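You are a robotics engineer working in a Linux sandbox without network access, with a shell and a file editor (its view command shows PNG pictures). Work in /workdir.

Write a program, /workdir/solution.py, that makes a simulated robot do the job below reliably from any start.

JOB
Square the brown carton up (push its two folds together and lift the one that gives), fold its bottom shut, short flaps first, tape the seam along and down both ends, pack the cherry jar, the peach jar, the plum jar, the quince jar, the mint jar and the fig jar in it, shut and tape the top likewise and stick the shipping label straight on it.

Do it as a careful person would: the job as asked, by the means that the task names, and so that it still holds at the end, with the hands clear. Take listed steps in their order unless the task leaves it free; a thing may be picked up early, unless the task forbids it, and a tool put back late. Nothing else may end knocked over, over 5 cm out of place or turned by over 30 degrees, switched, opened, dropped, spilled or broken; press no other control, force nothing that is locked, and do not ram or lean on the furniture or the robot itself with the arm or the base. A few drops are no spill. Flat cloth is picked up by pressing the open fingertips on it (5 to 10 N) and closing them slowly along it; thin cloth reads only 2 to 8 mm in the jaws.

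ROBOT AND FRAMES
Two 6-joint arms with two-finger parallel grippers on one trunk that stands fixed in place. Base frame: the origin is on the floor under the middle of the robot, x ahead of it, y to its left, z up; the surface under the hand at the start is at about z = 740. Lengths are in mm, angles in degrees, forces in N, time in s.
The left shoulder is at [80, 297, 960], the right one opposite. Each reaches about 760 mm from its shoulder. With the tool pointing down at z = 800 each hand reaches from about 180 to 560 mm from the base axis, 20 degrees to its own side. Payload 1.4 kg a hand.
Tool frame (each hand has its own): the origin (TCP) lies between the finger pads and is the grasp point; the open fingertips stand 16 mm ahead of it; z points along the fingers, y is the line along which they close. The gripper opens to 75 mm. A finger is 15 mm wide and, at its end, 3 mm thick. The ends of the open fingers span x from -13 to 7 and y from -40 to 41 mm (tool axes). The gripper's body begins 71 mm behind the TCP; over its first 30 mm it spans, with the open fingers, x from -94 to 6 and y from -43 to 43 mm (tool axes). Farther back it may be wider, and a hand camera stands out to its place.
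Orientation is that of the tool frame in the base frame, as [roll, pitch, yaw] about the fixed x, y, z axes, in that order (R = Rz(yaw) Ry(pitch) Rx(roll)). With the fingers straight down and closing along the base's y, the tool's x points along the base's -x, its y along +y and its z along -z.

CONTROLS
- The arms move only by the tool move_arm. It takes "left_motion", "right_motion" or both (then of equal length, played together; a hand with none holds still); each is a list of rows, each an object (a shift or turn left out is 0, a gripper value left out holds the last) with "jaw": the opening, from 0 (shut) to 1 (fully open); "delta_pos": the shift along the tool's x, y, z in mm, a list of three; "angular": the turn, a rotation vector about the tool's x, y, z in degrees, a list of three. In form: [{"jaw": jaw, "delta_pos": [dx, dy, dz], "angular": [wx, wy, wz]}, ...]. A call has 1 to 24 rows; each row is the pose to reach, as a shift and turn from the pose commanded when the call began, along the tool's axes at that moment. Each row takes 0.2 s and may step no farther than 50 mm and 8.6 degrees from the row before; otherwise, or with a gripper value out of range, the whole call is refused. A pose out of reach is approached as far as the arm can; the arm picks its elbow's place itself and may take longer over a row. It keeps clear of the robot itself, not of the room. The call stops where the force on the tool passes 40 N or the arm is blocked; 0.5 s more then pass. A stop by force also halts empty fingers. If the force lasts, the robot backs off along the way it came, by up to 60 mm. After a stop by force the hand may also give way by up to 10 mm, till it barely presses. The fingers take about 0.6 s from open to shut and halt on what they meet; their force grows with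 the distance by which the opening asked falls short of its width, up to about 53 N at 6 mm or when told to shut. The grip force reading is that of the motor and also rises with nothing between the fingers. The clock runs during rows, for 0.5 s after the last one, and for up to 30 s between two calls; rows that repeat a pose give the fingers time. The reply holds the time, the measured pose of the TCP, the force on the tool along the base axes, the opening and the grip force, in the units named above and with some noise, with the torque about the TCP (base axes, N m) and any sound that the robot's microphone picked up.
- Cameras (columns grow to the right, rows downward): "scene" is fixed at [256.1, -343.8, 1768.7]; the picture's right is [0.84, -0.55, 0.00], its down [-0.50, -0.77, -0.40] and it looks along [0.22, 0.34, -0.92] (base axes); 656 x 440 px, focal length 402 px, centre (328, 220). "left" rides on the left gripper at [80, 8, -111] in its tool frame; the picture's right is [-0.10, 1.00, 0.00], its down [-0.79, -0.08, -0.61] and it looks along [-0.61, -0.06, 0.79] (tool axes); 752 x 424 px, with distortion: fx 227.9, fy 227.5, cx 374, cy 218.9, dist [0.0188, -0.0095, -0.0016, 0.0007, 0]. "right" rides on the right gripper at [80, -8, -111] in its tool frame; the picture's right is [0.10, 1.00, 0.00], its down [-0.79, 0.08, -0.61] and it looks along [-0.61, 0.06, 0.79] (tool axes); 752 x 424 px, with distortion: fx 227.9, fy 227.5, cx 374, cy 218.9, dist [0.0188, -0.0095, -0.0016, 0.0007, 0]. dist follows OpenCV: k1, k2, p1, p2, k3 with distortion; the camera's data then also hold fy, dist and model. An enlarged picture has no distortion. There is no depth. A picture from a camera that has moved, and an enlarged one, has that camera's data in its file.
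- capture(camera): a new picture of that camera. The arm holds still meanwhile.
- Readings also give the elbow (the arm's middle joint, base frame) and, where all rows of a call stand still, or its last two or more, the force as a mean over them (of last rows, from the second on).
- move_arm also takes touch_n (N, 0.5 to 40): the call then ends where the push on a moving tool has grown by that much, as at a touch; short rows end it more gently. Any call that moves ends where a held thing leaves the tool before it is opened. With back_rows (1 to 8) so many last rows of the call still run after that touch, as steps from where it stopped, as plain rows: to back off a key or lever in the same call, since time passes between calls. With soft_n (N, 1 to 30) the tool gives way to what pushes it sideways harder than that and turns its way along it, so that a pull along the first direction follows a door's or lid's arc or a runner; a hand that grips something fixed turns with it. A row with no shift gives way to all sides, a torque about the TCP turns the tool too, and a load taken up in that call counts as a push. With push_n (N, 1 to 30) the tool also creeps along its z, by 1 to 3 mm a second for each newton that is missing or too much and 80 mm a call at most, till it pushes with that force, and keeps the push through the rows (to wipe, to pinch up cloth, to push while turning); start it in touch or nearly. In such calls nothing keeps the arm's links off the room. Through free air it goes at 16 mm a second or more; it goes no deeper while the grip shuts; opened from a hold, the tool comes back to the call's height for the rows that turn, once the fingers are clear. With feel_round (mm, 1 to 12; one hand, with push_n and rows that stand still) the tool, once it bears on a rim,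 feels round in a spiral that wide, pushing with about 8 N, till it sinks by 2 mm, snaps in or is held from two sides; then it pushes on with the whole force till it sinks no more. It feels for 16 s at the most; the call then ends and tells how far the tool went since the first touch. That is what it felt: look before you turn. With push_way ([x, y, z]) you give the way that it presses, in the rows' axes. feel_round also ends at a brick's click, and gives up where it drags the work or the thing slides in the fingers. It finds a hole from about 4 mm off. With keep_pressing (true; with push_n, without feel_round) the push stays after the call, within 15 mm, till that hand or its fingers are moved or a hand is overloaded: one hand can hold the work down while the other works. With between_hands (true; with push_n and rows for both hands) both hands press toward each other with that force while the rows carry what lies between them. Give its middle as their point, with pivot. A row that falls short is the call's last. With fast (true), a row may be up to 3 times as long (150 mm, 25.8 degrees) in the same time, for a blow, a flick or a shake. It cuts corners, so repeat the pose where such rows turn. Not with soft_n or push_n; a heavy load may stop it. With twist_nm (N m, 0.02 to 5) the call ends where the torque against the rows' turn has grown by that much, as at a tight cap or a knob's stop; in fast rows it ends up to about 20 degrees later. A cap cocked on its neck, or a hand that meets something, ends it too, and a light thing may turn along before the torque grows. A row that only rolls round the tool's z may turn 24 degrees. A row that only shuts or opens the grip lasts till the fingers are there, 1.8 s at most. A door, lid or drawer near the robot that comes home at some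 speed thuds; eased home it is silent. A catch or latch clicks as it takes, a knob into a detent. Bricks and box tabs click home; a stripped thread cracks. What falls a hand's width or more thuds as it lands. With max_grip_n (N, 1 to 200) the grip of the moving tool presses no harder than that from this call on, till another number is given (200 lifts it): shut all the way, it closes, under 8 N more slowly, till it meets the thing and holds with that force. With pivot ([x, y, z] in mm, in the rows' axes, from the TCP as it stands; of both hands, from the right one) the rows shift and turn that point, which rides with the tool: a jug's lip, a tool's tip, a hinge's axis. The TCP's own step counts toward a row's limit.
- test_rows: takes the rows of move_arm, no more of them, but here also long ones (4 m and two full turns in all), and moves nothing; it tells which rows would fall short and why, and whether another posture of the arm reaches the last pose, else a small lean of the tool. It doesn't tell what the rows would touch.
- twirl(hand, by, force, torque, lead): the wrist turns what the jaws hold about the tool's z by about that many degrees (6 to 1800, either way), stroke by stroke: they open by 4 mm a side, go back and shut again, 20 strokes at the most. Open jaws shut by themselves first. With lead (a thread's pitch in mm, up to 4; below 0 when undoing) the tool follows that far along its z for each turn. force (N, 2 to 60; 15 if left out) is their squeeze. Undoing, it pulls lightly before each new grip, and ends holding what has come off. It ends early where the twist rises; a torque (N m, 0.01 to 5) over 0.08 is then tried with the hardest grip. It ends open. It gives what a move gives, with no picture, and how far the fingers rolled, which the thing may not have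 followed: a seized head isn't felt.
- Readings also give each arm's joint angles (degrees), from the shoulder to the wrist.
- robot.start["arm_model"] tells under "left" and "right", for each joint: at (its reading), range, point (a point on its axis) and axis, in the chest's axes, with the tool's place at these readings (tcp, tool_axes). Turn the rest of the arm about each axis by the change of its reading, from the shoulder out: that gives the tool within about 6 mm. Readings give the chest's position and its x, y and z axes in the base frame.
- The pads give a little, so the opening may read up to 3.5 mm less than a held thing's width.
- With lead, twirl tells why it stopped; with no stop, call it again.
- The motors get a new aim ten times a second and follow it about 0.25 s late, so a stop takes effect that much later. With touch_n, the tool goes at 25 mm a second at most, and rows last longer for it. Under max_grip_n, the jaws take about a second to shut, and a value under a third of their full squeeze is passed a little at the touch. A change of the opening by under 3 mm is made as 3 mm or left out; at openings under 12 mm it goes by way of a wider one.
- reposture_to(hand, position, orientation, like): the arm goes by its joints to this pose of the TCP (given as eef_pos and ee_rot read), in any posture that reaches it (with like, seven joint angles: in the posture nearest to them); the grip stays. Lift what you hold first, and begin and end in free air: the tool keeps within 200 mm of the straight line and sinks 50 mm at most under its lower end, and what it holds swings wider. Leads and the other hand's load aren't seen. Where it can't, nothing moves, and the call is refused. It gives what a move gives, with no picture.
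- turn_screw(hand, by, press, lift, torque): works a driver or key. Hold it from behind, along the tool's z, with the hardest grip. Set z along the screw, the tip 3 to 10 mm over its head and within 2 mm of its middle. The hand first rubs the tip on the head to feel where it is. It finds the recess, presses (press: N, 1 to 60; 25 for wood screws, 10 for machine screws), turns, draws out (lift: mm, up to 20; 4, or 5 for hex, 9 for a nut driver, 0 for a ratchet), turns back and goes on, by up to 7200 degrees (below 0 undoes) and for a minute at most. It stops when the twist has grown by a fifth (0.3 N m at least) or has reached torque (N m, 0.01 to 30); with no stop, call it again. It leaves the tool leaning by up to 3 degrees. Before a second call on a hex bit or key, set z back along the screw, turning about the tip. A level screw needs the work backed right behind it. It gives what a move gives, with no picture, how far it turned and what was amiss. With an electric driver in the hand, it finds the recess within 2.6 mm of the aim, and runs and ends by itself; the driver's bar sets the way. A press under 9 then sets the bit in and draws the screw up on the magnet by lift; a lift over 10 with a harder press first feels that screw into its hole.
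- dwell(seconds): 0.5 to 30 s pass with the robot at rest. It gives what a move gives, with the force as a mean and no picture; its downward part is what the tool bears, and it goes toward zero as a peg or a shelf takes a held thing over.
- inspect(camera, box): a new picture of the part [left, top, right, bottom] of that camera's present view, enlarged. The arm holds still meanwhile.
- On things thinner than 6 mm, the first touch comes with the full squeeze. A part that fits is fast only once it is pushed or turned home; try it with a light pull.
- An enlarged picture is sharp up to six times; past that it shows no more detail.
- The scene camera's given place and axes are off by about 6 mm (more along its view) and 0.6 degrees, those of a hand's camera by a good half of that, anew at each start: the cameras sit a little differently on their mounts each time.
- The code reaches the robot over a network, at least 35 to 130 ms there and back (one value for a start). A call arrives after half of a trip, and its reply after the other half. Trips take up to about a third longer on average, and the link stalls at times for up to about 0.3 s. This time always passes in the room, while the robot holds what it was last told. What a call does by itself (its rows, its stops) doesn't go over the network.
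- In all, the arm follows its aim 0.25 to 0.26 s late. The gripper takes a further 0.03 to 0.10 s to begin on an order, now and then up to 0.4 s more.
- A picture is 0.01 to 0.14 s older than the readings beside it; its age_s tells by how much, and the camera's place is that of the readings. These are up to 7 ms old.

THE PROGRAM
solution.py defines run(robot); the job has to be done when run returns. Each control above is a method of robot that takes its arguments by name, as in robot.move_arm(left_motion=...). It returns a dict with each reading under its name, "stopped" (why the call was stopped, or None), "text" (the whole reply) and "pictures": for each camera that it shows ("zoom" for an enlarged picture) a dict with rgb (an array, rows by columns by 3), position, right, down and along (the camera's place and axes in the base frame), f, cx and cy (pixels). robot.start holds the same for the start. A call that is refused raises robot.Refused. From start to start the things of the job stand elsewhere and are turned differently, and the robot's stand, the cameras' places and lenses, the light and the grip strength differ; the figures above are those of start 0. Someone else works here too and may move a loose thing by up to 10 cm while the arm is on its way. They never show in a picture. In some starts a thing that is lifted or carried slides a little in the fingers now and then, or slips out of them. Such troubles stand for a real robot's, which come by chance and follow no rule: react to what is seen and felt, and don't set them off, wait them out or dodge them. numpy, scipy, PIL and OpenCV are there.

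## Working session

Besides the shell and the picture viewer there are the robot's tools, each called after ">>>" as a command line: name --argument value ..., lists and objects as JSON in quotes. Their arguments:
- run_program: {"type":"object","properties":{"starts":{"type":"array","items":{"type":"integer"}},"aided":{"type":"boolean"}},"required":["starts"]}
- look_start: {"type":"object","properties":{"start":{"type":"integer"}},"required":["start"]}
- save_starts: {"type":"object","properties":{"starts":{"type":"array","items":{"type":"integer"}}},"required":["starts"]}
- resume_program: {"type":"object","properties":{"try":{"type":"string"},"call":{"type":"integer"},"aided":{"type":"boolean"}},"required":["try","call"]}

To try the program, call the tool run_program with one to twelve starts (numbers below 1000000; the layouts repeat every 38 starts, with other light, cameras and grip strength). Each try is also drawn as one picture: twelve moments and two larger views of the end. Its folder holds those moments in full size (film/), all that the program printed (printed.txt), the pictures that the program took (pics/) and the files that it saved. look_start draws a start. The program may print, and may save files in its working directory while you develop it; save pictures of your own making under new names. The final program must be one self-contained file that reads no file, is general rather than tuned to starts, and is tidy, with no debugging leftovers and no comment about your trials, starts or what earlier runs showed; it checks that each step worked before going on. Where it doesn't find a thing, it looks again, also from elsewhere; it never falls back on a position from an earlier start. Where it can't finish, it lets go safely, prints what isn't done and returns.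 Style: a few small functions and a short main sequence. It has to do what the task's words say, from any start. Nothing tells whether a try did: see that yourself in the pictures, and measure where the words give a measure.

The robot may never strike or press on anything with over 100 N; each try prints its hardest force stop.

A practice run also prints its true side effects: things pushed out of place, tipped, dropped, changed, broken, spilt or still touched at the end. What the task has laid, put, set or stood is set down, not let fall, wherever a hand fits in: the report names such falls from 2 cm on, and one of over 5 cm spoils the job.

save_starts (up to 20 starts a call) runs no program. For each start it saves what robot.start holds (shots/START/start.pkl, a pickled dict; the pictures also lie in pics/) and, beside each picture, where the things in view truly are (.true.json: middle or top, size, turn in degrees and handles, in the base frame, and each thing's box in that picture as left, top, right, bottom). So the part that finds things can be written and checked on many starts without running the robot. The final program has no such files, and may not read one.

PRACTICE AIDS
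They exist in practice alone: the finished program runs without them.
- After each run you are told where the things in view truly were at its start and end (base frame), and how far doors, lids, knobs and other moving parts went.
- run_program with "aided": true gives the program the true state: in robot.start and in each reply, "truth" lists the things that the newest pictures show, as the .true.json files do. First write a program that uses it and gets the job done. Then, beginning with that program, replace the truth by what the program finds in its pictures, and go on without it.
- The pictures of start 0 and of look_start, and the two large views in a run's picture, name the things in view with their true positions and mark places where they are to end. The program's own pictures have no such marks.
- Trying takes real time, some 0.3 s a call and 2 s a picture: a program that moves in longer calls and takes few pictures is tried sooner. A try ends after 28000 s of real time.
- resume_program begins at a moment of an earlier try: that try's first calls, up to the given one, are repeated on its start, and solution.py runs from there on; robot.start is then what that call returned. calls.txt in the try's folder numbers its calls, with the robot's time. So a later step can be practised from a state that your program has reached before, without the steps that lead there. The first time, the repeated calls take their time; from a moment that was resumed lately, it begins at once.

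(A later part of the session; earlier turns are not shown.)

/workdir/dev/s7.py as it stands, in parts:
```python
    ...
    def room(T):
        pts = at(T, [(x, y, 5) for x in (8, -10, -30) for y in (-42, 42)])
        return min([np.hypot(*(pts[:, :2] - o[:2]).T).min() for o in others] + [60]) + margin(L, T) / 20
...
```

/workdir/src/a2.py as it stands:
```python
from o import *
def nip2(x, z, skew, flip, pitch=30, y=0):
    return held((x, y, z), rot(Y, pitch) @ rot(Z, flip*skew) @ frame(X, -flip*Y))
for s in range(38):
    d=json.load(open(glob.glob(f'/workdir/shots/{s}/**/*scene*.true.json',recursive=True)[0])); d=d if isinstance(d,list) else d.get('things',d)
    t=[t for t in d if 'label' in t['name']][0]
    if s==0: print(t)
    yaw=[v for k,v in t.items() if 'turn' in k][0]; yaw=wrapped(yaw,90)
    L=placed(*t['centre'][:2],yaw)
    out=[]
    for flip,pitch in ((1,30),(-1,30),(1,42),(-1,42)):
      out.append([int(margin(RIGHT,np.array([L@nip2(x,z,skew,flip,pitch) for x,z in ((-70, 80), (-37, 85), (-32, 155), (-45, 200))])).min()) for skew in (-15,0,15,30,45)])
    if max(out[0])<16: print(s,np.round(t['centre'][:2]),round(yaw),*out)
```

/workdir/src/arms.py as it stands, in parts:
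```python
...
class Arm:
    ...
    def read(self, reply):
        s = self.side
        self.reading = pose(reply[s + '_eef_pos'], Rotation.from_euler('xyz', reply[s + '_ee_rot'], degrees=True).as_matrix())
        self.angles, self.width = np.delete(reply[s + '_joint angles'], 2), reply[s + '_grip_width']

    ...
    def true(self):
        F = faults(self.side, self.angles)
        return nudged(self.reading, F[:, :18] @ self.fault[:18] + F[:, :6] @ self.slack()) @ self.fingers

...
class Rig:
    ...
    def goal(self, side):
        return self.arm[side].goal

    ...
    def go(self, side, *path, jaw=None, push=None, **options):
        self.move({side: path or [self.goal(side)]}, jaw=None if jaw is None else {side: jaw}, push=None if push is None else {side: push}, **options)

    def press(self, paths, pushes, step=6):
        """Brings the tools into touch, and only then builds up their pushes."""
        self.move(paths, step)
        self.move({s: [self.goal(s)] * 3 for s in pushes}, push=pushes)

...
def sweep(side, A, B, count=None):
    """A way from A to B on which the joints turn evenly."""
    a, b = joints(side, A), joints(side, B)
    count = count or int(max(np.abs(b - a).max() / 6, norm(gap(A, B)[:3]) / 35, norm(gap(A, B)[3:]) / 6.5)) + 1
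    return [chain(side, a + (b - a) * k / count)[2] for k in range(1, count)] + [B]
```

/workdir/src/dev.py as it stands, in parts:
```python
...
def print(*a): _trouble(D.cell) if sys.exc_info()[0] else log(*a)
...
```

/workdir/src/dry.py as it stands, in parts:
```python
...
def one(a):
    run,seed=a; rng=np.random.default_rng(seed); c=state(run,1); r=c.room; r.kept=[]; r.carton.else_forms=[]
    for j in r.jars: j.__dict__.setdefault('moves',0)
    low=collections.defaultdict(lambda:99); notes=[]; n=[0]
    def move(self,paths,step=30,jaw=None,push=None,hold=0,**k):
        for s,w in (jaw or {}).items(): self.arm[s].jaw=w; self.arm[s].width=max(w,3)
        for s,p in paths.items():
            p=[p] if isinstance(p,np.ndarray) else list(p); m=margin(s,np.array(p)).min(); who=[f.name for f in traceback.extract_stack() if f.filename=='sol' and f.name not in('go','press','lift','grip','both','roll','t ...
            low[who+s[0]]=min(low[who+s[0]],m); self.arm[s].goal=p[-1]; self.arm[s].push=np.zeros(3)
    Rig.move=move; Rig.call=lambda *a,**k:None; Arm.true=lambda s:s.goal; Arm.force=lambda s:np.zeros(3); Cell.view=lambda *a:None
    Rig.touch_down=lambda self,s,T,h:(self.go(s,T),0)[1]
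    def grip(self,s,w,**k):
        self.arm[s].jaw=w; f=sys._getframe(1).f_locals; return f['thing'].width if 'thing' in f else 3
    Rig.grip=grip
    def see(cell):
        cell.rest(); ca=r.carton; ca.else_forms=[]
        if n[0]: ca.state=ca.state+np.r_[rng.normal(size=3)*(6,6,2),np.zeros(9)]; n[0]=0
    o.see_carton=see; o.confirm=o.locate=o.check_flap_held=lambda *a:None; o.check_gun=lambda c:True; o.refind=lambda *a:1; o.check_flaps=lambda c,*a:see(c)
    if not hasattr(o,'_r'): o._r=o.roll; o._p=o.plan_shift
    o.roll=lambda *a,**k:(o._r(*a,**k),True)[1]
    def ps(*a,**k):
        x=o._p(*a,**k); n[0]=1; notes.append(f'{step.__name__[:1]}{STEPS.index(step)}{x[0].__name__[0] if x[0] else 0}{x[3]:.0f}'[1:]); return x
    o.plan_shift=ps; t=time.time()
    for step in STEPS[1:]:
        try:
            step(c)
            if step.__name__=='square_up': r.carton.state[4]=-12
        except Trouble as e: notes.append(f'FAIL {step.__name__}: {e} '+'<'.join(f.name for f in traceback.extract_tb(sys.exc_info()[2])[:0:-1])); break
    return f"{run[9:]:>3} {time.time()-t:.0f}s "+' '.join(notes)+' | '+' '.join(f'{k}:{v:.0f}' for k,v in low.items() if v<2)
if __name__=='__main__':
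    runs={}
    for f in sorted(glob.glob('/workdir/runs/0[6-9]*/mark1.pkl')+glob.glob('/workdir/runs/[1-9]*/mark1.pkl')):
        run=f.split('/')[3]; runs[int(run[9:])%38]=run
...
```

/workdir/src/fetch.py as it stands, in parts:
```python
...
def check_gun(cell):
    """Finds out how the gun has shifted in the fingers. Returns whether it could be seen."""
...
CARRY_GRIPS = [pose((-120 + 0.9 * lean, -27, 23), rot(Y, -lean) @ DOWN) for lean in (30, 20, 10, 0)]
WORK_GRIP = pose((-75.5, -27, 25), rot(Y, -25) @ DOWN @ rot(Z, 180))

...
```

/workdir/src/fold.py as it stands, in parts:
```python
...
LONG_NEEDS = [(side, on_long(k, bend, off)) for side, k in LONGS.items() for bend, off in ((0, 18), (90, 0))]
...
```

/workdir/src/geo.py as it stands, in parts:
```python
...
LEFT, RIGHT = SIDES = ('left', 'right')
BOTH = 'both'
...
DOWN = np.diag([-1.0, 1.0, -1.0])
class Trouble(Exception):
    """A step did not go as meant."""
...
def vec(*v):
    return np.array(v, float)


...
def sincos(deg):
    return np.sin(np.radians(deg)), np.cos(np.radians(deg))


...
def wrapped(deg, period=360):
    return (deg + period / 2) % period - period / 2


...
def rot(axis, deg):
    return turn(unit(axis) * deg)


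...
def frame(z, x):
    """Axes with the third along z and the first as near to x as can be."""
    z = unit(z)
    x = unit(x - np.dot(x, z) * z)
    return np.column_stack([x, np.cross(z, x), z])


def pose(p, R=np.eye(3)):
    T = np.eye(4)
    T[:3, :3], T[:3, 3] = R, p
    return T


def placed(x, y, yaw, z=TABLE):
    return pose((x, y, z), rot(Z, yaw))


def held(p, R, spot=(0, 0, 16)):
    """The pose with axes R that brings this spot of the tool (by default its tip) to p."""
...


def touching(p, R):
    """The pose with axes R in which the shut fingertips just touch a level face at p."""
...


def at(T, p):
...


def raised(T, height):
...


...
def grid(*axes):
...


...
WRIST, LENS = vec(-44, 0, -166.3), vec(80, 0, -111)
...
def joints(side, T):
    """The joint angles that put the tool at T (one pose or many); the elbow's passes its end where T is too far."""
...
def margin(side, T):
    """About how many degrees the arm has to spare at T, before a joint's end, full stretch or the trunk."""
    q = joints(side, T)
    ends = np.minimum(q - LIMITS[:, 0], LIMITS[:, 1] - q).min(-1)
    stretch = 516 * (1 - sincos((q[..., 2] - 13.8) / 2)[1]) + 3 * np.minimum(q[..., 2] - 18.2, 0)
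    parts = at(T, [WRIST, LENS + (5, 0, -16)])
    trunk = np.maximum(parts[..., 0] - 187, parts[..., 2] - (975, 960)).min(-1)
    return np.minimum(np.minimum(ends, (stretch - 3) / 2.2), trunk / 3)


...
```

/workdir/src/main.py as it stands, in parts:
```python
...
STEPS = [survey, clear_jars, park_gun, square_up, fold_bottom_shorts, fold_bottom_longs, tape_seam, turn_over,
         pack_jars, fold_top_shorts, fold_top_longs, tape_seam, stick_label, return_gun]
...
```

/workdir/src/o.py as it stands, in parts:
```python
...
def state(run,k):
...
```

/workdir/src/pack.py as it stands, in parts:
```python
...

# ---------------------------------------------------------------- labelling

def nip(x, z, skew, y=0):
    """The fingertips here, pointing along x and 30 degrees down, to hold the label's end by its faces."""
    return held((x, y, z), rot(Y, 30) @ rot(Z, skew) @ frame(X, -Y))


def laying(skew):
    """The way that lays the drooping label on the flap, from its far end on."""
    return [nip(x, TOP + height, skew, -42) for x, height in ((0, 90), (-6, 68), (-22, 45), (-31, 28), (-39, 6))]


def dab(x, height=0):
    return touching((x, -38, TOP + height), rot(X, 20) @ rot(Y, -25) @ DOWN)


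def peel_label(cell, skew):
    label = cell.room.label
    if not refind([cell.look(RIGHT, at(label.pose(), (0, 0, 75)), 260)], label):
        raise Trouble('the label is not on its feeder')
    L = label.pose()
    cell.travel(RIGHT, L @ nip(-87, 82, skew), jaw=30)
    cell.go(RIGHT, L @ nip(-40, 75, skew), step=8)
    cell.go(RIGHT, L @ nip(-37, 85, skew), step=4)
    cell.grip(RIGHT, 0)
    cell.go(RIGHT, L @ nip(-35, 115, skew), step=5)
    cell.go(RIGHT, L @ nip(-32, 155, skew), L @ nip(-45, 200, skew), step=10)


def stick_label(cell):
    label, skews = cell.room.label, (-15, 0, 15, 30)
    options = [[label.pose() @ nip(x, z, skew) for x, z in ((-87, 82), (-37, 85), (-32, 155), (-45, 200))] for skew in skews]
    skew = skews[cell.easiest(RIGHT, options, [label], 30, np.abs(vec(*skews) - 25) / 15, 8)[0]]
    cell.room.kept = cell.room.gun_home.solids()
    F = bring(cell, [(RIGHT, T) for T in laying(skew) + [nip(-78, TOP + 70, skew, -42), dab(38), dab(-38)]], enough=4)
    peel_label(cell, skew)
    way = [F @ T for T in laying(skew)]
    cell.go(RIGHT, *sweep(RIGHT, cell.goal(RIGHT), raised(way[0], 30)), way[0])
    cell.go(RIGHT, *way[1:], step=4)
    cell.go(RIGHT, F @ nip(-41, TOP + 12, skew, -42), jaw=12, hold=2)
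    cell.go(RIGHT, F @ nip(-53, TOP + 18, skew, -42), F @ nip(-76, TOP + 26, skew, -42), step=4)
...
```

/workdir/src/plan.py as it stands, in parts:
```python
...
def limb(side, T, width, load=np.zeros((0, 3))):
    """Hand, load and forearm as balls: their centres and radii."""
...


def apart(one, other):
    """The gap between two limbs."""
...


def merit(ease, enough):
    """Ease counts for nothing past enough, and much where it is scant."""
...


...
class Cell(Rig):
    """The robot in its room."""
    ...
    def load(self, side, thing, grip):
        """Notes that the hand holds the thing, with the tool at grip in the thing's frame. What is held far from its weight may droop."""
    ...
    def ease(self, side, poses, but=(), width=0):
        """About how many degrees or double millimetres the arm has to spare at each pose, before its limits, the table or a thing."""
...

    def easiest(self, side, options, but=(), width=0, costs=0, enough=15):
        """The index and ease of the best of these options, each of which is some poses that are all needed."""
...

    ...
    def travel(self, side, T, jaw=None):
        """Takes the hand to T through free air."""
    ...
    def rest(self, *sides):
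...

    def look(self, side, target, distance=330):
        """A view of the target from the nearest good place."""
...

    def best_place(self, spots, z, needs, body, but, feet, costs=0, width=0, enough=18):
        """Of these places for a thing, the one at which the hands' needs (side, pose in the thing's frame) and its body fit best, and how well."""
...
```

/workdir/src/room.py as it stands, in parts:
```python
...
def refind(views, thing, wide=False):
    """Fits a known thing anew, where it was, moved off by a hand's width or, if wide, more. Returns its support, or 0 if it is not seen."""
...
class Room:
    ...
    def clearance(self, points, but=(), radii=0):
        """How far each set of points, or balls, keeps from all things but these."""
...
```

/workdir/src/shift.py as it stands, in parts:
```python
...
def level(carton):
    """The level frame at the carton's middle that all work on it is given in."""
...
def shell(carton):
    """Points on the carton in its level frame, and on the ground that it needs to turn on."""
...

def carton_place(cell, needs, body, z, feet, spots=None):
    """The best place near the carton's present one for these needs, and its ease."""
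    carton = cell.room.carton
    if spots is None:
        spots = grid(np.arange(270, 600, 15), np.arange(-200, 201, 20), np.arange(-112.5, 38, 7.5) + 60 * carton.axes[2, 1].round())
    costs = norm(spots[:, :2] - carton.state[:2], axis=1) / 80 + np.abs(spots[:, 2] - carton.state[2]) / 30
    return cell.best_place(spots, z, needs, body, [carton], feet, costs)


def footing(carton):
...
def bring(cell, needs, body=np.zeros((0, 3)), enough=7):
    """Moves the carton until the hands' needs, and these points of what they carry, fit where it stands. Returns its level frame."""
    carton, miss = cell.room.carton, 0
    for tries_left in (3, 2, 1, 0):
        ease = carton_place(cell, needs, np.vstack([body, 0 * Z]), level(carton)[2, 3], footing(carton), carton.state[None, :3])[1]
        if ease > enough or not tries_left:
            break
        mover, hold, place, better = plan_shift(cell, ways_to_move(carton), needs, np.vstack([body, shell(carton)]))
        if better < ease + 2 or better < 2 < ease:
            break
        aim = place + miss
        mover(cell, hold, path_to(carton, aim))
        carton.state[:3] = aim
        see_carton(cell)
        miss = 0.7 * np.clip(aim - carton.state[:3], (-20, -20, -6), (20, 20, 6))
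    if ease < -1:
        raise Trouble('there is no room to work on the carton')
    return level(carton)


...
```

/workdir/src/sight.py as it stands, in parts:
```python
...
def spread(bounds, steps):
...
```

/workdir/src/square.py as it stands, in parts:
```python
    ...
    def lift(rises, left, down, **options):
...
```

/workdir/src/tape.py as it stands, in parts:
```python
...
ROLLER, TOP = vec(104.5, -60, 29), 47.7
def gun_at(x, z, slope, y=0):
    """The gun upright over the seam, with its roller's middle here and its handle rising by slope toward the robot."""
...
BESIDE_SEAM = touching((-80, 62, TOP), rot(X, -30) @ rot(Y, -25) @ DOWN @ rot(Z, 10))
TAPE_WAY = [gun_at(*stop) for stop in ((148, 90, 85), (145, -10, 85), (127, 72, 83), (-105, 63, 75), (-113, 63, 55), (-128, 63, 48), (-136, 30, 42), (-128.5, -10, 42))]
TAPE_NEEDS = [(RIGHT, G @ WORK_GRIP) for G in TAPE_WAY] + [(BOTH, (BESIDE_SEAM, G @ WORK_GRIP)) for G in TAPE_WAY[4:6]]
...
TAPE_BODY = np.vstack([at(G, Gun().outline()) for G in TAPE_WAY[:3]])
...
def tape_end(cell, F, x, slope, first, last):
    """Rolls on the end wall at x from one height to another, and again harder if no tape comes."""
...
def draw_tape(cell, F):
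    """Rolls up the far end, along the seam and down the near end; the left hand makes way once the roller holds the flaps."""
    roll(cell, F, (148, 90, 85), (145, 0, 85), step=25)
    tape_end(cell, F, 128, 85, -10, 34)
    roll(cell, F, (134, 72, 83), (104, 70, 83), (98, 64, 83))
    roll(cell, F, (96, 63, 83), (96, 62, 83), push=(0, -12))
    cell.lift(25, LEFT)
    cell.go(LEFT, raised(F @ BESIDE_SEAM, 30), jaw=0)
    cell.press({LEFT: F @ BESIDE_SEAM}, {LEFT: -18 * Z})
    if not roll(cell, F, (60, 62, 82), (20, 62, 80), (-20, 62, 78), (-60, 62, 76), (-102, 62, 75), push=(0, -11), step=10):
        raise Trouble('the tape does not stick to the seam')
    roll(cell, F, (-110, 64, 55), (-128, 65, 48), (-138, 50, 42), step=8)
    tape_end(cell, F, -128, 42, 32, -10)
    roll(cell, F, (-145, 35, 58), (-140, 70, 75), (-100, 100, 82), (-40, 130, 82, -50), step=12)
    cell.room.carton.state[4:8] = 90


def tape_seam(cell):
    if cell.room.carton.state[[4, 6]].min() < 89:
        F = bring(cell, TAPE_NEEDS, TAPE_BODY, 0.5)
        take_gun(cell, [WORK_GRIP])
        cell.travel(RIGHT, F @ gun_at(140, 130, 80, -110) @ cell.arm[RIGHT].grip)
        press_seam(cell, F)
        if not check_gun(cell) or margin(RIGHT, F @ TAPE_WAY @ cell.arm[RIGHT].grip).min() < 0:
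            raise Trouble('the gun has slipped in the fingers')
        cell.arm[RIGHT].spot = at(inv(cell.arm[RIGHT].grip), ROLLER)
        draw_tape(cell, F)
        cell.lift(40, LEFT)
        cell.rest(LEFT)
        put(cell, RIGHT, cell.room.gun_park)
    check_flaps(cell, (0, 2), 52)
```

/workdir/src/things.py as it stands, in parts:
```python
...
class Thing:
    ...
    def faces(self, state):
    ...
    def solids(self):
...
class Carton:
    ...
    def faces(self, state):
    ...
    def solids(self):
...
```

```bash
cd /workdir/src; sed -i "s/yaw=\[v for k,v in t.items() if 'turn' in k\]\[0\]/yaw=t['yaw']/; /if s==0: print/d" a2.py; python3 a2.py
```

```text
3 [ 479. -476.] 20 [-5, -23, -52, -52, -31] [26, 26, 24, 20, 7] [-11, -26, -46, -61, -44] [25, 32, 31, 27, 19]
4 [ 576. -488.] 4 [15, 9, 0, -21, -58] [35, 50, 41, 30, 23] [12, 5, -4, -22, -48] [36, 56, 50, 42, 40]
5 [ 524. -460.] 8 [12, 4, -9, -37, -59] [31, 39, 30, 22, 11] [9, 0, -12, -33, -60] [41, 46, 37, 29, 25]
7 [ 534. -477.] 16 [3, -7, -28, -60, -40] [28, 37, 40, 29, 14] [-1, -12, -29, -51, -55] [28, 48, 48, 37, 29]
10 [ 539. -483.] 19 [0, -12, -36, -61, -44] [27, 35, 43, 33, 16] [-5, -17, -35, -57, -51] [18, 46, 50, 40, 32]
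11 [ 398. -480.] -5 [-6, -4, -15, -49, -51] [-2, -6, -6, -4, -18] [2, 2, -15, -40, -60] [3, 0, 0, 3, 1]
12 [ 389. -437.] -19 [-3, -8, -9, -9, -35] [-9, -9, -12, -7, -5] [2, 0, 0, -2, -27] [-3, -2, -1, 1, -4]
13 [ 608. -487.] 37 [-16, -37, -60, -39, -57] [-40, 1, 34, 49, 36] [-24, -39, -58, -52, -58] [-44, -10, 22, 50, 50]
17 [ 501. -387.] 34 [-8, -29, -58, -47, -35] [26, 30, 35, 26, 7] [-14, -30, -51, -60, -41] [21, 40, 39, 29, 19]
18 [ 475. -340.] 0 [9, 4, 4, 7, -20] [18, 8, 3, 5, 12] [16, 12, 13, 5, -18] [25, 16, 11, 12, 11]
19 [ 357. -545.] 24 [-54, -55, -32, -25, -47] [-12, -13, -14, -19, -20] [-52, -61, -46, -33, -44] [-6, -8, -7, -11, -14]
20 [ 386. -473.] -19 [-4, -6, -7, -10, -50] [-10, -10, -6, -6, 0] [1, 1, 0, -8, -39] [-4, -3, 0, 1, 7]
22 [ 425. -490.] 0 [3, 0, -21, -54, -46] [8, 3, 1, 4, -9] [8, -3, -21, -45, -61] [15, 10, 9, 11, 6]
24 [ 458. -439.] 18 [0, -16, -44, -59, -32] [19, 20, 16, 13, -4] [-5, -19, -39, -61, -48] [25, 25, 23, 18, 10]
25 [ 494. -496.] 4 [11, 2, -13, -43, -54] [30, 27, 24, 20, 8] [7, -1, -16, -37, -60] [38, 35, 32, 26, 21]
26 [ 389. -399.] -12 [-4, -22, -11, -9, -46] [-8, -10, -27, -10, -5] [2, -3, -2, -3, -35] [-1, -2, -3, -1, -4]
35 [ 552. -469.] 6 [14, 8, -3, -27, -59] [34, 47, 36, 26, 18] [11, 4, -7, -26, -53] [43, 55, 43, 35, 32]
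36 [ 473. -397.] 33 [-12, -35, -58, -42, -31] [25, 25, 26, 21, 3] [-18, -35, -56, -56, -39] [21, 30, 30, 25, 14]
```

```bash
cd /workdir/src; ls /workdir/shots/19 /workdir/shots/19/pics; ls /workdir/runs/095_start31 /workdir/runs/095_start31/film | head -40; python3 -c "
import cv2,numpy as np,glob
ims=[cv2.imread(glob.glob(f'/workdir/shots/{s}/**/*scene.png',recursive=True)[0]) for s in (19,20,12,11)]
cv2.imwrite('/workdir/pics/a.png',np.vstack([np.hstack(ims[:2]),np.hstack(ims[2:])]))"
```

```text
/workdir/shots/19:
pics
start.pkl

/workdir/shots/19/pics:
000_left.json
000_left.png
000_left.true.json
000_right.json
000_right.png
000_right.true.json
000_scene.json
000_scene.png
000_scene.true.json
/workdir/runs/095_start31:
calls.txt
fail.jpg
film
film.png
log.txt
mark2.pkl
mark3.pkl
mark4.pkl
mark5.pkl
mark6.pkl
mark7.pkl
mark99.pkl
pics
printed.txt
q413.jpg
refind.pkl
s3.jpg
s4.jpg
s5.jpg
s6.jpg
solution.py
stops.txt
tr1.jpg
tr2.jpg
tr3.jpg
tr4.jpg
tr5.jpg
tr6.jpg
tr7.jpg
tr8.jpg
tr9.jpg
v1_0.jpg
v1_1.jpg
v2_0.jpg
v2_1.jpg
v2_2.jpg
v2_3.jpg
v3_0.jpg
v3_1.jpg
```

View /workdir/pics/a.png

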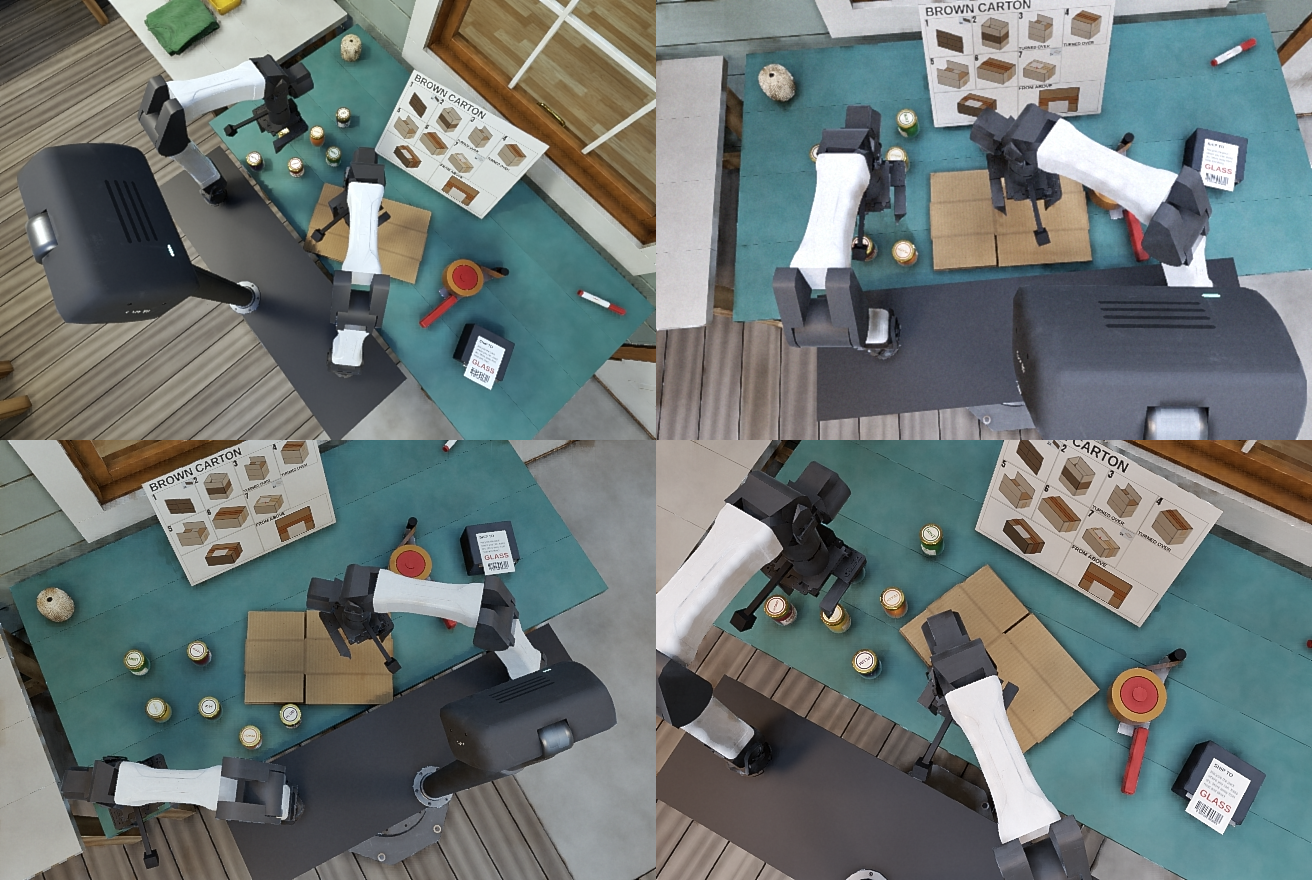

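```bash
cd /workdir/src; cat > a3.py <<'E'
import json,numpy as np
def ray(s,u,v):
    p=json.load(open(f'/workdir/shots/{s}/pics/000_scene.json')); d=np.array(p['along'])+np.array(p['right'])*(u-p['cx'])/p['f']+np.array(p['down'])*(v-p['cy'])/p['f']; return np.array(p['position']),d
for z in (880,900,919):
  print(z,[ (o+d*(z-o[2])/d[2])[:2].round().tolist() for o,d in [ray(19,405,378),ray(19,186,172),ray(20,1233-656,258),ray(20,818-656,302),ray(20,817-656,420),ray(12,553,627-440),ray(12,228,710-440),ray(11,697-656,668-440)]])
E
python3 a3.py
```

```text
880 [[167.0, -433.0], [39.0, 404.0], [156.0, -424.0], [146.0, 416.0], [-73.0, 418.0], [150.0, -403.0], [311.0, 349.0], [150.0, 475.0]]
900 [[166.0, -429.0], [40.0, 392.0], [153.0, -413.0], [143.0, 410.0], [-72.0, 412.0], [147.0, -392.0], [306.0, 348.0], [150.0, 463.0]]
919 [[164.0, -424.0], [41.0, 380.0], [150.0, -403.0], [140.0, 404.0], [-70.0, 406.0], [145.0, -383.0], [301.0, 347.0], [151.0, 452.0]]
```

```bash
cd /workdir/src; ./e <<'E'
sub('geo.py',"trunk = np.maximum(parts[..., 0] - 187, parts[..., 2] - (975, 960)).min(-1)","trunk = np.max([parts[..., 0] - 187, np.abs(parts[..., 1]) - 470, parts[..., 2] - (975, 960)], 0).min(-1)")
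E
cat > a2.py <<'E'
from o import *
def nip2(x, z, az, flip, pitch=30, y=0):
    return held((x, y, z), rot(Y, pitch) @ rot(Z, az) @ frame(X, -flip*Y))
AZ=(-90,-75,-60,-45,-30,-15,0,15,30,45,60)
print(AZ)
for pl in ((480,-90,-44),(450,-60,-52),(420,-40,-60),(500,-100,-30)):
  F=placed(*pl,787.2)
  for rev in (0,180):
   for flip in (1,-1):
    print(pl,rev,flip,[int(max(margin(RIGHT,np.array([F@pose(0*Z,rot(Z,rev))@nip2(x,TOP+h,az,flip,30,y) for x,h in ((0, 90), (-22, 45), (-39, 6),(-76,26))])).min() for y in (-42,42))) for az in AZ])
for s in (0,3,11,12,13,16,17,19,20,22,26,36,37):
    d=json.load(open(glob.glob(f'/workdir/shots/{s}/**/*scene*.true.json',recursive=True)[0])); d=d if isinstance(d,list) else d.get('things',d)
    t=[t for t in d if 'label' in t['name']][0]
    yaw=wrapped(t['yaw'],90)
    L=placed(*t['centre'][:2],yaw)
    out=[]
    for flip in (1,-1):
      out.append([int(max(margin(RIGHT,np.array([L@nip2(x,z,az,flip,pitch) for x,z in ((-70, 80), (-37, 85), (-32, 155), (-45, 200))])).min() for pitch in (30,45))) for az in AZ])
    print(s,np.round(t['centre'][:2]),round(yaw),*out)
E
python3 a2.py
```

```text
(-90, -75, -60, -45, -30, -15, 0, 15, 30, 45, 60)
(480, -90, -44) 0 1 [-71, -65, -59, -51, -40, -27, 15, 26, 32, 33, 20]
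(480, -90, -44) 0 -1 [-74, -69, -64, -55, -34, -36, -61, -53, -27, -11, -3]
(480, -90, -44) 180 1 [-14, -10, -31, -51, -20, -33, -46, -52, -57, -62, -73]
(480, -90, -44) 180 -1 [0, 25, 21, 18, -19, -40, -54, -59, -68, -76, -78]
(450, -60, -52) 0 1 [-70, -66, -60, -54, -47, -36, -23, 9, 25, 28, 24]
(450, -60, -52) 0 -1 [-74, -70, -65, -59, -52, -26, -31, -56, -51, -24, -10]
(450, -60, -52) 180 1 [-19, -6, -18, -43, -52, -26, -25, -49, -55, -60, -65]
(450, -60, -52) 180 -1 [-8, 13, 30, 23, 23, -21, -34, -48, -56, -60, -63]
(420, -40, -60) 0 1 [-70, -66, -61, -57, -53, -44, -34, -13, 8, 23, 19]
(420, -40, -60) 0 -1 [-74, -70, -65, -61, -55, -45, -20, -26, -51, -43, -18]
(420, -40, -60) 180 1 [-22, -12, -10, -26, -54, -52, -29, -24, -51, -59, -65]
(420, -40, -60) 180 -1 [-16, 2, 27, 30, 25, 18, -17, -37, -47, -54, -60]
(500, -100, -30) 0 1 [-71, -64, -55, -43, -28, 19, 25, 34, 35, 32, 14]
(500, -100, -30) 0 -1 [-74, -68, -61, -49, -39, -60, -44, -19, -4, 2, 2]
(500, -100, -30) 180 1 [-5, -19, -39, -16, -35, -46, -57, -65, -80, -91, -97]
(500, -100, -30) 180 -1 [11, 18, 2, -35, -53, -60, -74, -86, -93, -95, -92]
0 [ 539. -456.] -1 [-70, 9, 24, 29, 25, 21, 16, 7, -8, -35, -44] [-49, 11, 29, 33, 32, 37, 46, 48, 36, 18, -31]
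3 [ 479. -476.] 20 [-19, -4, 2, 1, 4, -5, -23, -44, -52, -31, -58] [-28, -7, 12, 20, 29, 33, 34, 26, -8, -37, -51]
11 [ 398. -480.] -5 [-30, 8, 15, 10, 6, 4, 2, -15, -38, -51, -24] [-26, 10, 6, 3, 5, 3, 12, 10, 8, 5, -22]
12 [ 389. -437.] -19 [-37, -8, 19, 13, 7, 4, 2, 2, 0, -25, -52] [-33, -24, -42, -4, 4, 1, 0, -1, 8, 4, 4]
13 [ 608. -487.] 37 [-1, 2, 3, 1, -4, -16, -37, -57, -39, -57, -74] [-3, 13, 33, 54, 49, 34, 1, -40, -60, -87, -113]
16 [ 751. -509.] -17 [-152, -88, -47, -22, 2, 17, 26, 27, 24, 13, -7] [-101, -56, -8, 13, 24, 27, 26, 17, 2, -21, -46]
17 [ 501. -387.] 34 [-21, -8, 0, 0, 1, -8, -29, -49, -47, -35, -59] [-30, -10, 10, 20, 31, 40, 41, 26, -15, -39, -51]
19 [ 357. -545.] 24 [-49, -44, -28, -15, -25, -51, -55, -32, -25, -44, -63] [-57, -33, 1, 4, 0, 6, 20, -3, -38, -48, -56]
20 [ 386. -473.] -19 [-36, 3, 18, 12, 6, 3, 4, 1, -8, -37, -42] [-31, -38, -18, 10, 3, 2, -1, 9, 7, 3, 1]
22 [ 425. -490.] 0 [-17, 13, 21, 15, 10, 7, 0, -20, -42, -46, -29] [-28, 16, 9, 8, 13, 11, 21, 18, 16, -4, -38]
26 [ 389. -399.] -12 [-34, -5, 16, 10, 6, 4, 0, 0, -2, -32, -45] [-30, -23, -43, -4, 1, 0, 0, 0, 6, 4, 5]
36 [ 473. -397.] 33 [-28, -16, -5, -1, 0, -12, -34, -53, -42, -31, -60] [-38, -18, 5, 15, 26, 31, 32, 25, -11, -40, -52]
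37 [ 525. -390.] 0 [-70, 8, 20, 35, 33, 27, 21, 14, 1, -23, -57] [-47, -28, 15, 26, 26, 28, 34, 45, 38, 28, -7]
```

```bash
cd /workdir/src; ./e <<'E'
s=open('pack.py').read()
i=s.index('# ---------------------------------------------------------------- labelling')
open('pack.py','w').write(s[:i]+'''# ---------------------------------------------------------------- labelling

SKEWS = (-60, -45, -30, -15, -1, 1, 15, 30, 45)
LABEL_PLACES = [placed(0, y, yaw, TOP) for y in (-38, 38) for yaw in (0, 180)]


def nip(x, z, skew, pitch=30):
    """The fingertips here, to hold the label's end by its faces. They point along x, turned by skew and down by pitch, with their broad backs trailing."""
    return held((x, 0, z), rot(Y, pitch) @ rot(Z, skew) @ frame(X, -np.sign(skew) * Y))


def peeling(skew, pitch):
    """The way under the label's free end, up to where that is pinched, and on till the label is off its feeder."""
    s, c = sincos(pitch)
    stops = (15 * s - 80, 15 * c + 66), (15 * s - 47.5, 15 * c + 62), (-19 - 20.8 * c, 75 + 20.8 * s), (-34, 115), (-32, 155), (-45, 200)
    return np.array([nip(x, z, skew, pitch) for x, z in stops])


def laying(skew):
    """The way that lays the drooping label down from its far end on, and then leaves it."""
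    return np.array([nip(x, z, skew) for x, z in ((0, 90), (-6, 68), (-22, 45), (-31, 28), (-39, 6), (-41, 12), (-53, 18), (-76, 26), (-78, 70))])


def dab(place, x, height=0):
    return touching(place[:3, 3] + (x, 0, height), rot(X, 20) @ rot(Y, -25) @ DOWN)


def label_needs(place, skew):
    return [*place @ laying(skew)[::2], dab(place, 38), dab(place, -38)]


def plan_label(cell):
    """How to take the label and where to lay it: skew, pitch and place. What spares moving the carton comes first."""
    label, carton, plans = cell.room.label, cell.room.carton, []
    for skew in SKEWS:
        steep, taking = cell.easiest(RIGHT, [label.pose() @ peeling(skew, pitch) for pitch in (30, 45)], [label], 30, vec(0, 2), 8)
        k, giving = cell.easiest(RIGHT, level(carton) @ np.array([label_needs(place, skew) for place in LABEL_PLACES]), [carton], 0, np.arange(4) / 2, 8)
        plans.append((merit(min(taking, max(giving, giving / 50)), 8) - steep - abs(abs(skew) - 30) / 30, skew, 30 + 15 * steep, LABEL_PLACES[k]))
    return max(plans, key=lambda plan: plan[0])[1:]


def peel_label(cell, skew, pitch):
    label = cell.room.label
    if not refind([cell.look(RIGHT, at(label.pose(), (0, 0, 75)), 260)], label):
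        raise Trouble('the label is not on its feeder')
    way = label.pose() @ peeling(skew, pitch)
    cell.travel(RIGHT, way[0], jaw=30)
    cell.go(RIGHT, way[1], step=8)
    cell.go(RIGHT, way[2], step=4)
    cell.grip(RIGHT, 0)
    cell.go(RIGHT, way[3], step=5)
    cell.go(RIGHT, *way[4:], step=10)


def stick_label(cell):
    cell.room.kept = cell.room.gun_home.solids()
    skew, pitch, place = plan_label(cell)
    F = bring(cell, [(RIGHT, T) for T in label_needs(place, skew)], enough=2)
    peel_label(cell, skew, pitch)
    way = F @ place @ laying(skew)
    cell.go(RIGHT, *sweep(RIGHT, cell.goal(RIGHT), raised(way[0], 30)), way[0])
    cell.go(RIGHT, *way[1:5], step=4)
    cell.go(RIGHT, way[5], jaw=12, hold=2)
    cell.go(RIGHT, *way[6:8], step=4)
    cell.go(RIGHT, way[8], step=15)
    cell.travel(RIGHT, F @ dab(place, 38, 40), jaw=0)
    for x in (38, 0, -38):
        cell.press({RIGHT: [F @ dab(place, x, 20), F @ dab(place, x)]}, {RIGHT: -10 * Z})
        cell.lift(20, RIGHT)
    cell.rest()
''')
E
cat > a3.py <<'E'
from o import *
c=state('093_start20',1); r=c.room; r.kept=[]; r.jars=[]; r.gun.state=vec(400,-600,0)
ca=r.carton; ca.axes=np.eye(3); ca.state=vec(400,0,-45,90,55,88,0,88,90,90,90,90)
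needs=LONG_NEEDS+TAPE_NEEDS; z=level(ca)[2,3]
for name,body in (('tape',np.vstack([TAPE_BODY,shell(ca)])),('tape only',TAPE_BODY)):
  pl,e=carton_place(c,needs,body,z,footing(ca)); print(name,pl,e)
for pl in (pl,vec(420,-90,-52),vec(440,-120,-60),vec(400,-60,-45),vec(420,-140,-37)):
  F=placed(*pl,z)
  print(pl,'body',r.clearance(at(F,TAPE_BODY),[ca]).round(),r.clearance(at(F,shell(ca)),[ca]).round(),[ (s[0],int(margin(s,F@T)),int(c.ease(s,F@T,[ca]))) for s,T in needs if s!=BOTH and c.ease(s,F@T,[ca])<6],[int((apart(limb(LEFT,F@T[0],0),limb(RIGHT,F@T[1],0))-35)/2) for s,T in needs if s==BOTH])
E
python3 a3.py
```

```text
tape [435.  -80.  -52.5] -2.950987136958228
tape only [ 450.  -140.   -52.5] 2.049012863041772
[ 450.  -140.   -52.5] body 25.0 -8.0 [('l', 2, 2), ('r', 2, 2), ('r', 3, 3)] [6, 2]
[420. -90. -52.] body 24.0 13.0 [('r', 2, 2), ('r', -4, -4), ('r', -6, -6)] [7, 3]
[ 440. -120.  -60.] body 31.0 -4.0 [('l', -6, -6), ('r', 3, 3), ('r', 4, 4), ('l', 5, 5)] [-11, -16]
[400. -60. -45.] body 29.0 36.0 [('r', 0, 0), ('r', -4, -4), ('r', -16, -16)] [17, 17]
[ 420. -140.  -37.] body -2.0 12.0 [('r', 0, 0), ('r', -4, -4), ('r', -11, -11)] [29, 35]
```

```bash
cd /workdir/src; cat >> a3.py <<'E'
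for pl in (vec(435,-80,-52.5),vec(430,-100,-52.5),vec(435,-130,-52.5)):
  F=placed(*pl,z); print(pl)
  for k,(s,T) in enumerate(needs):
    if s!=BOTH and margin(s,F@T)<8: print(k,s,joints(s,F@T).round(),at(F@T,[WRIST, LENS + (5, 0, -16)]).round().tolist(),int(margin(s,F@T)))
E
python3 a3.py | tail -n +8
```

```text
[435.  -80.  -52.5]
2 right [ 49.  -4. 133.  31. 126. 103.] [[226.0, -106.0, 1049.0], [209.0, -6.0, 960.0]] 7
10 right [ 80.  24. 109. -12. 147. -23.] [[133.0, 103.0, 1036.0], [178.0, 13.0, 947.0]] -2
11 right [ 79.  28. 114. -22. 147. -24.] [[137.0, 98.0, 996.0], [183.0, 7.0, 907.0]] -1
[ 430.  -100.   -52.5]
2 right [ 47.  -9. 137.  30. 125. 100.] [[221.0, -126.0, 1049.0], [204.0, -26.0, 960.0]] 5
10 right [ 80.  20. 115. -14. 148. -23.] [[128.0, 83.0, 1036.0], [173.0, -7.0, 947.0]] -4
11 right [ 79.  25. 120. -24. 147. -24.] [[132.0, 78.0, 996.0], [178.0, -13.0, 907.0]] -3
[ 435.  -130.   -52.5]
2 right [ 41. -14. 141.  26. 123.  93.] [[226.0, -156.0, 1049.0], [209.0, -56.0, 960.0]] 7
10 right [ 78.  15. 123. -17. 146. -25.] [[133.0, 53.0, 1036.0], [178.0, -37.0, 947.0]] -2
11 right [ 77.  20. 128. -28. 145. -26.] [[137.0, 48.0, 996.0], [183.0, -43.0, 907.0]] -1
```

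```bash
cd /workdir/src; cat > a1.py <<'E'
from o import *
import o
def needs_for(lean,slope,gx=-75.5):
    W=pose((gx, -27, 25), rot(Y, -lean) @ DOWN @ rot(Z, 180))
    way=[gun_at(*stop) for stop in ((148, 90, 85), (145, -10, 85), (127, 72, 83), (-105, 63, 75), (-113, 63, 55), (-128, 63, 48), (-136, 30, slope), (-128.5, -10, slope))]
    return [(RIGHT,G@W) for G in way]+[(BOTH,(BESIDE_SEAM,G@W)) for G in way[4:6]]+TAPE_NEEDS[10:]
for run in ('093_start20','093_start7','093_start6','093_start1','093_start4'):
  c=state(run,1); r=c.room; r.kept=[]; r.jars=[]; r.gun.state=vec(400,-600,0)
  ca=r.carton; ca.axes=np.eye(3); ca.state=vec(400,0,-45,90,55,88,0,88,90,90,90,90); z=level(ca)[2,3]
  spots=grid(np.arange(380,560,5),np.arange(-160,1,10),np.arange(-62,-29,3))
  for lean,slope in ((25,42),(21,42),(18,42),(21,45),(18,45)):
    pl,e=carton_place(c,LONG_NEEDS+needs_for(lean,slope),np.vstack([TAPE_BODY,shell(ca)]),z,footing(ca),spots); print(run,lean,slope,pl,round(e,1))
E
python3 a1.py
```

```text
093_start20 25 42 [ 440. -110.  -53.] -1.7
093_start20 21 42 [435. -80. -53.] -0.6
093_start20 18 42 [ 430. -120.  -56.] 1.0
093_start20 21 45 [ 430. -130.  -56.] 0.7
093_start20 18 45 [ 430. -120.  -56.] 1.0
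093_start7 25 42 [ 475. -110.  -47.] 7.1
093_start7 21 42 [465. -20. -44.] 5.0
093_start7 18 42 [455.   0. -44.] 3.4
093_start7 21 45 [470. -50. -44.] 8.1
093_start7 18 45 [460. -10. -44.] 6.4
093_start6 25 42 [480. -30. -41.] 7.1
093_start6 21 42 [465. -20. -44.] 5.0
093_start6 18 42 [455.   0. -44.] 3.4
093_start6 21 45 [470. -10. -41.] 8.2
093_start6 18 45 [460. -10. -44.] 6.4
093_start1 25 42 [480. -30. -41.] 7.1
093_start1 21 42 [540. -20. -38.] 6.3
093_start1 18 42 [540. -10. -38.] 6.8
093_start1 21 45 [470. -10. -41.] 8.2
093_start1 18 45 [535. -20. -38.] 8.5
093_start4 25 42 [480. -30. -41.] 7.1
093_start4 21 42 [540. -20. -38.] 6.3
093_start4 18 42 [540. -10. -38.] 6.8
093_start4 21 45 [470. -10. -41.] 8.2
093_start4 18 45 [535. -20. -38.] 8.5
```

```bash
cd /workdir/src; ./e <<'E'
sub('fetch.py',"WORK_GRIP = pose((-75.5, -27, 25), rot(Y, -25)","WORK_GRIP = pose((-75.5, -27, 25), rot(Y, -21)")
sub('tape.py',"(-136, 30, 42), (-128.5, -10, 42))]","(-136, 30, 44), (-128.5, -10, 44))]")
sub('tape.py',"(-138, 50, 42), step=8)","(-138, 50, 44), step=8)")
sub('tape.py',"tape_end(cell, F, -128, 42, 32, -10)","tape_end(cell, F, -128, 44, 32, -10)")
sub('tape.py',"        if not check_gun(cell) or margin(RIGHT, F @ TAPE_WAY @ cell.arm[RIGHT].grip).min() < 0:\n",
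"""        seen = check_gun(cell)
        planned, spare = [margin(RIGHT, F @ TAPE_WAY @ grip).min() for grip in (WORK_GRIP, cell.arm[RIGHT].grip)]
        if not seen or spare < min(planned - 4, 0):
""")
fn('shift.py','carton_place','''def carton_place(cell, needs, body, z, feet, spots=None):
    """The best place near the carton's present one for these needs, or the best of these spots, and its ease."""
    carton = cell.room.carton
    if spots is None:
        spots = grid(np.arange(270, 600, 15), np.arange(-200, 201, 20), np.arange(-112.5, 38, 7.5) + 60 * carton.axes[2, 1].round())
        spots = carton_place(cell, needs, body, z, feet, spots)[0] + spread((10, 20, 5), (5, 10, 2.5))
    costs = norm(spots[:, :2] - carton.state[:2], axis=1) / 80 + np.abs(spots[:, 2] - carton.state[2]) / 30
    return cell.best_place(spots, z, needs, body, [carton], feet, costs)
''')
sub('shift.py',"    if ease < -1:\n        raise Trouble('there is no room to work","    if ease < -4:\n        raise Trouble('there is no room to work")
E
grep -n "def spread" -A4 sight.py; OMP_NUM_THREADS=1 OPENBLAS_NUM_THREADS=1 timeout 570 python3 dry.py 1
```

```text
127:def spread(bounds, steps):
128-    return grid(*[step * np.arange(-(bound // step), bound // step + 1) for bound, step in zip(bounds, steps)])
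129-
130-
131-def search(views, thing, radius, swing, step):
  0 70s 3d18 4c19 5c11 7h11 7h15 8c19 9c13 10c7 | 
  1 77s 3d19 4c16 5c10 7h3 7h8 8c16 9c11 10c7 | 
  2 76s 3d19 4c18 5c11 7h19 7h11 7h8 8c18 9c13 10c7 | 
  3 79s 4c20 5c11 7h11 7h3 8c19 9c13 9c13 10c7 | open_tubel:-13 hugr:0
  4 74s 4c18 5c11 7h10 7h14 8c18 9c13 10c7 | 
  5 59s 4c18 5c10 7h11 7h15 8c18 9c13 10c7 | 
  6 71s 3d19 4c19 5c11 7h11 7h15 8c19 9c13 10c7 | 
  7 73s 3d15 4c20 5c9 7h11 7h15 8c19 9c13 10c7 | 
  9 65s 4c18 5c10 7h10 7h14 8c18 9c13 10c7 | open_tubel:-6
 14 60s 3d19 4c19 5c11 7h11 7h15 8c19 9c13 10c7 | open_tubel:-13
 16 79s 3d19 4c17 5c10 7h4 7h8 8c15 9c11 9c12 10c7 10c7 | 
 20 83s 3d2 3d10 4c19 5c6 7h15 7h11 7h14 8c18 9c12 10c-0 10c-0 6h-0 6h-0 6h-0 12h11 | taker:-8 putr:-8 restl:1 carryl:-0 draw_taper:1 tape_endr:-1 hugl:2 hugr:2
 26 54s 3d17 4c18 5c11 7h11 7h2 8c18 9c13 10c7 | hugr:0
 31 66s 4c19 5c11 5c11 7h11 7h13 8c19 9c13 10c7 | open_tubel:-13
```

```bash
cd /workdir/src; cat > a3.py <<'E'
import dry, o, traceback
from o import *
def patch():
    _ot=o.Cell.travel
runs={}
for f in sorted(glob.glob('/workdir/runs/0[6-9]*/mark1.pkl')):
    run=f.split('/')[3]; runs[int(run[9:])%38]=run
import sys
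src=open('dry.py').read().replace("low[who+s[0]]=min","m<-1.5 and [print(who,s,k,len(p),T[:3,3].round(),joints(s,T).round(),at(T,[WRIST, LENS + (5, 0, -16)]).round().tolist(),int(margin(s,T))) for k,T in enumerate(p) if margin(s,T)<=m+1e-9]; low[who+s[0]]=min").replace("STEPS[1:]","STEPS[1:4]+STEPS[13:]").split("if __name__")[0]
exec(src)
for s in (3,14,20): print(one((runs[s],1)))
E
OMP_NUM_THREADS=1 python3 a3.py
```

```text
open_tube left 1 2 [499. 319. 865.] [-11.  75.  16. 101.  61. -27.] [[561.0, 395.0, 1006.0], [430.0, 403.0, 973.0]] -12
open_tube left 0 17 [499. 325. 895.] [-11.  69.  21.  99.  61. -28.] [[549.0, 398.0, 1043.0], [423.0, 408.0, 998.0]] -11
  3 13s  | open_tubel:-13
open_tube left 1 2 [504. 319. 865.] [-11.  75.  14. 101.  61. -27.] [[566.0, 395.0, 1006.0], [435.0, 403.0, 973.0]] -12
open_tube left 0 18 [506. 325. 899.] [-11.  69.  19.  99.  61. -28.] [[551.0, 397.0, 1048.0], [425.0, 408.0, 1000.0]] -11
 14 16s 3d19 | open_tubel:-13
take right 0 2 [ 248. -272.  803.] [  8.   8. 141.  31.  90.   4.] [[292.0, -269.0, 969.0], [164.0, -278.0, 930.0]] -7
take right 1 2 [ 248. -272.  763.] [  8.  16. 144.  20.  90.   4.] [[292.0, -269.0, 929.0], [164.0, -278.0, 890.0]] -7
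take right 0 1 [ 248. -272.  775.] [  8.  14. 143.  23.  90.   4.] [[292.0, -269.0, 941.0], [164.0, -278.0, 902.0]] -7
put right 0 25 [ 265. -268.  795.] [  8.  10. 140.  27.  88.  -1.] [[302.0, -267.0, 963.0], [176.0, -285.0, 918.0]] -3
put right 0 1 [ 248. -272.  775.] [  8.  14. 143.  23.  90.   4.] [[292.0, -269.0, 941.0], [164.0, -278.0, 902.0]] -7
put right 0 1 [ 248. -272.  762.] [  8.  17. 144.  20.  90.   4.] [[292.0, -269.0, 928.0], [164.0, -278.0, 889.0]] -7
 20 25s 3d2 3d10 | taker:-8 putr:-8
```

```bash
cd /workdir/src; grep -n "STOP" /workdir/runs/095_start31/log.txt | head; grep -A14 "force" /workdir/runs/095_start31/stops.txt | grep -E "^\[|right_eef_pos|right_ee_rot|right_force" | cut -c1-200 | head -30; grep -n "^CAMERA\|^FINGER" -A2 sight.py
```

```text
17: [176] STOP stopped in row 16 (left hand): the arm was blocked; the commanded pose is now the mea []
49: [430] STOP stopped in row 21 (right hand): the force on the tool passed its limit at 48 N (the r ["right hand out of reach, approached as far as the arm can: row 20 (row 20: the arm would meet the robot's body; short by 9.0 mm and 0.0 degrees)"]
54: [443] STOP stopped in row 21 (right hand): the force on the tool passed its limit at 46 N (the r ["right hand out of reach, approached as far as the arm can: row 20 (row 20: the arm would meet the robot's body; short by 7.0 mm and 0.0 degrees)"]
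59: [456] STOP stopped in row 21 (right hand): the force on the tool passed its limit at 47 N (the r ["right hand out of reach, approached as far as the arm can: row 20 (row 20: the arm would meet the robot's body; short by 5.0 mm and 0.0 degrees)"]
64: [469] STOP stopped in row 21 (right hand): the force on the tool passed its limit at 47 N (the r ["right hand out of reach, approached as far as the arm can: row 20 (row 20: the arm would meet the robot's body; short by 8.0 mm and 0.0 degrees)"]
69: [482] STOP stopped in row 21 (right hand): the force on the tool passed its limit at 50 N (the r ["right hand out of reach, approached as far as the arm can: row 20 (row 20: the arm would meet the robot's body; short by 6.0 mm and 0.0 degrees)"]
right_eef_pos: [445.1, -127.6, 843.2]
right_ee_rot: [-130.4, 11.3, -59.7]
right_force: [1.3, 0.5, -0.9]
[430] time_s: 788.6
right_eef_pos: [315.9, -119.4, 874.4]
right_ee_rot: [132.8, 45.3, 144.5]
right_force: [1.4, -1.6, -4.4]
[443] time_s: 817.6
right_eef_pos: [317.2, -123.5, 874.8]
right_ee_rot: [132.8, 45.5, 143.0]
right_force: [-1.4, -3.5, -0.2]
[456] time_s: 847.9
right_eef_pos: [317.6, -121.0, 874.9]
right_ee_rot: [132.2, 45.3, 143.4]
right_force: [-1.5, -2.3, -2.4]
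[469] time_s: 879.3
right_eef_pos: [316.2, -121.1, 873.8]
right_ee_rot: [132.6, 44.8, 143.9]
right_force: [-1.0, -2.1, -3.2]
[482] time_s: 912.9
right_eef_pos: [316.9, -118.7, 874.2]
right_ee_rot: [131.6, 44.6, 144.2]
right_force: [-0.1, -1.7, -3.2]
7:FINGER = np.array([(x, y, z) for x, t, z in ((7, 3, 16), (-11, 3, 16), (9, 9, -12), (-45, 9, -20), (9, 24, -55), (-90, 24, -55)) for y in (0, t)], float)
8-PALM = np.vstack([grid((-94, 7), (-44, 44), (-62, -90)), grid((-75, -13), (-32, 32), (-190,))])
9:CAMERA = grid((62, 108), (-24, 24), (-105, -150))
10-
11-
```

```bash
cd /workdir/src; cat > a3.py <<'E'
import json,numpy as np,cv2,glob
out=[]
for s in range(38):
    p=json.load(open(f'/workdir/shots/{s}/pics/000_scene.json')); im=cv2.imread(f'/workdir/shots/{s}/pics/000_scene.png')
    xs,ys=np.arange(100,950,2.),np.arange(-800,800,2.)
    def ortho(z,tilt=0):
        P=np.stack(np.meshgrid(xs,ys,[z],indexing='ij'),-1)[:,:,0]-p['position']; d=P@p['along']
        return cv2.remap(im,(p['cx']+p['f']*(P@p['right'])/d).astype('f4'),(p['cy']+p['f']*(P@p['down'])/d).astype('f4'),1)
    o=ortho(760)[::-1,::-1]
    cv2.line(o,(0,(950-150)//2),(800,(950-150)//2),(0,255,255),1); cv2.line(o,(0,(950-600)//2),(800,(950-600)//2),(255,255,0),1)
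    o=cv2.resize(o,None,fx=.36,fy=.36,interpolation=cv2.INTER_AREA); cv2.putText(o,str(s),(2,14),0,.55,(0,255,255),2); out.append(o)
out+=[out[0]*0]*2
cv2.imwrite('/workdir/pics/a.png',np.vstack([np.hstack(out[i:i+5]) for i in range(0,40,5)]))
E
python3 a3.py
```

```text
Traceback (most recent call last):
  File "/workdir/src/a3.py", line 10, in <module>
    cv2.line(o,(0,(950-150)//2),(800,(950-150)//2),(0,255,255),1); cv2.line(o,(0,(950-600)//2),(800,(950-600)//2),(255,255,0),1)
    ~~~~~~~~^^^^^^^^^^^^^^^^^^^^^^^^^^^^^^^^^^^^^^^^^^^^^^^^^^^^^
cv2.error: OpenCV(4.12.0) :-1: error: (-5:Bad argument) in function 'line'
> Overload resolution failed:
>  - Layout of the output array img is incompatible with cv::Mat
>  - Expected Ptr<cv::UMat> for argument 'img'
```

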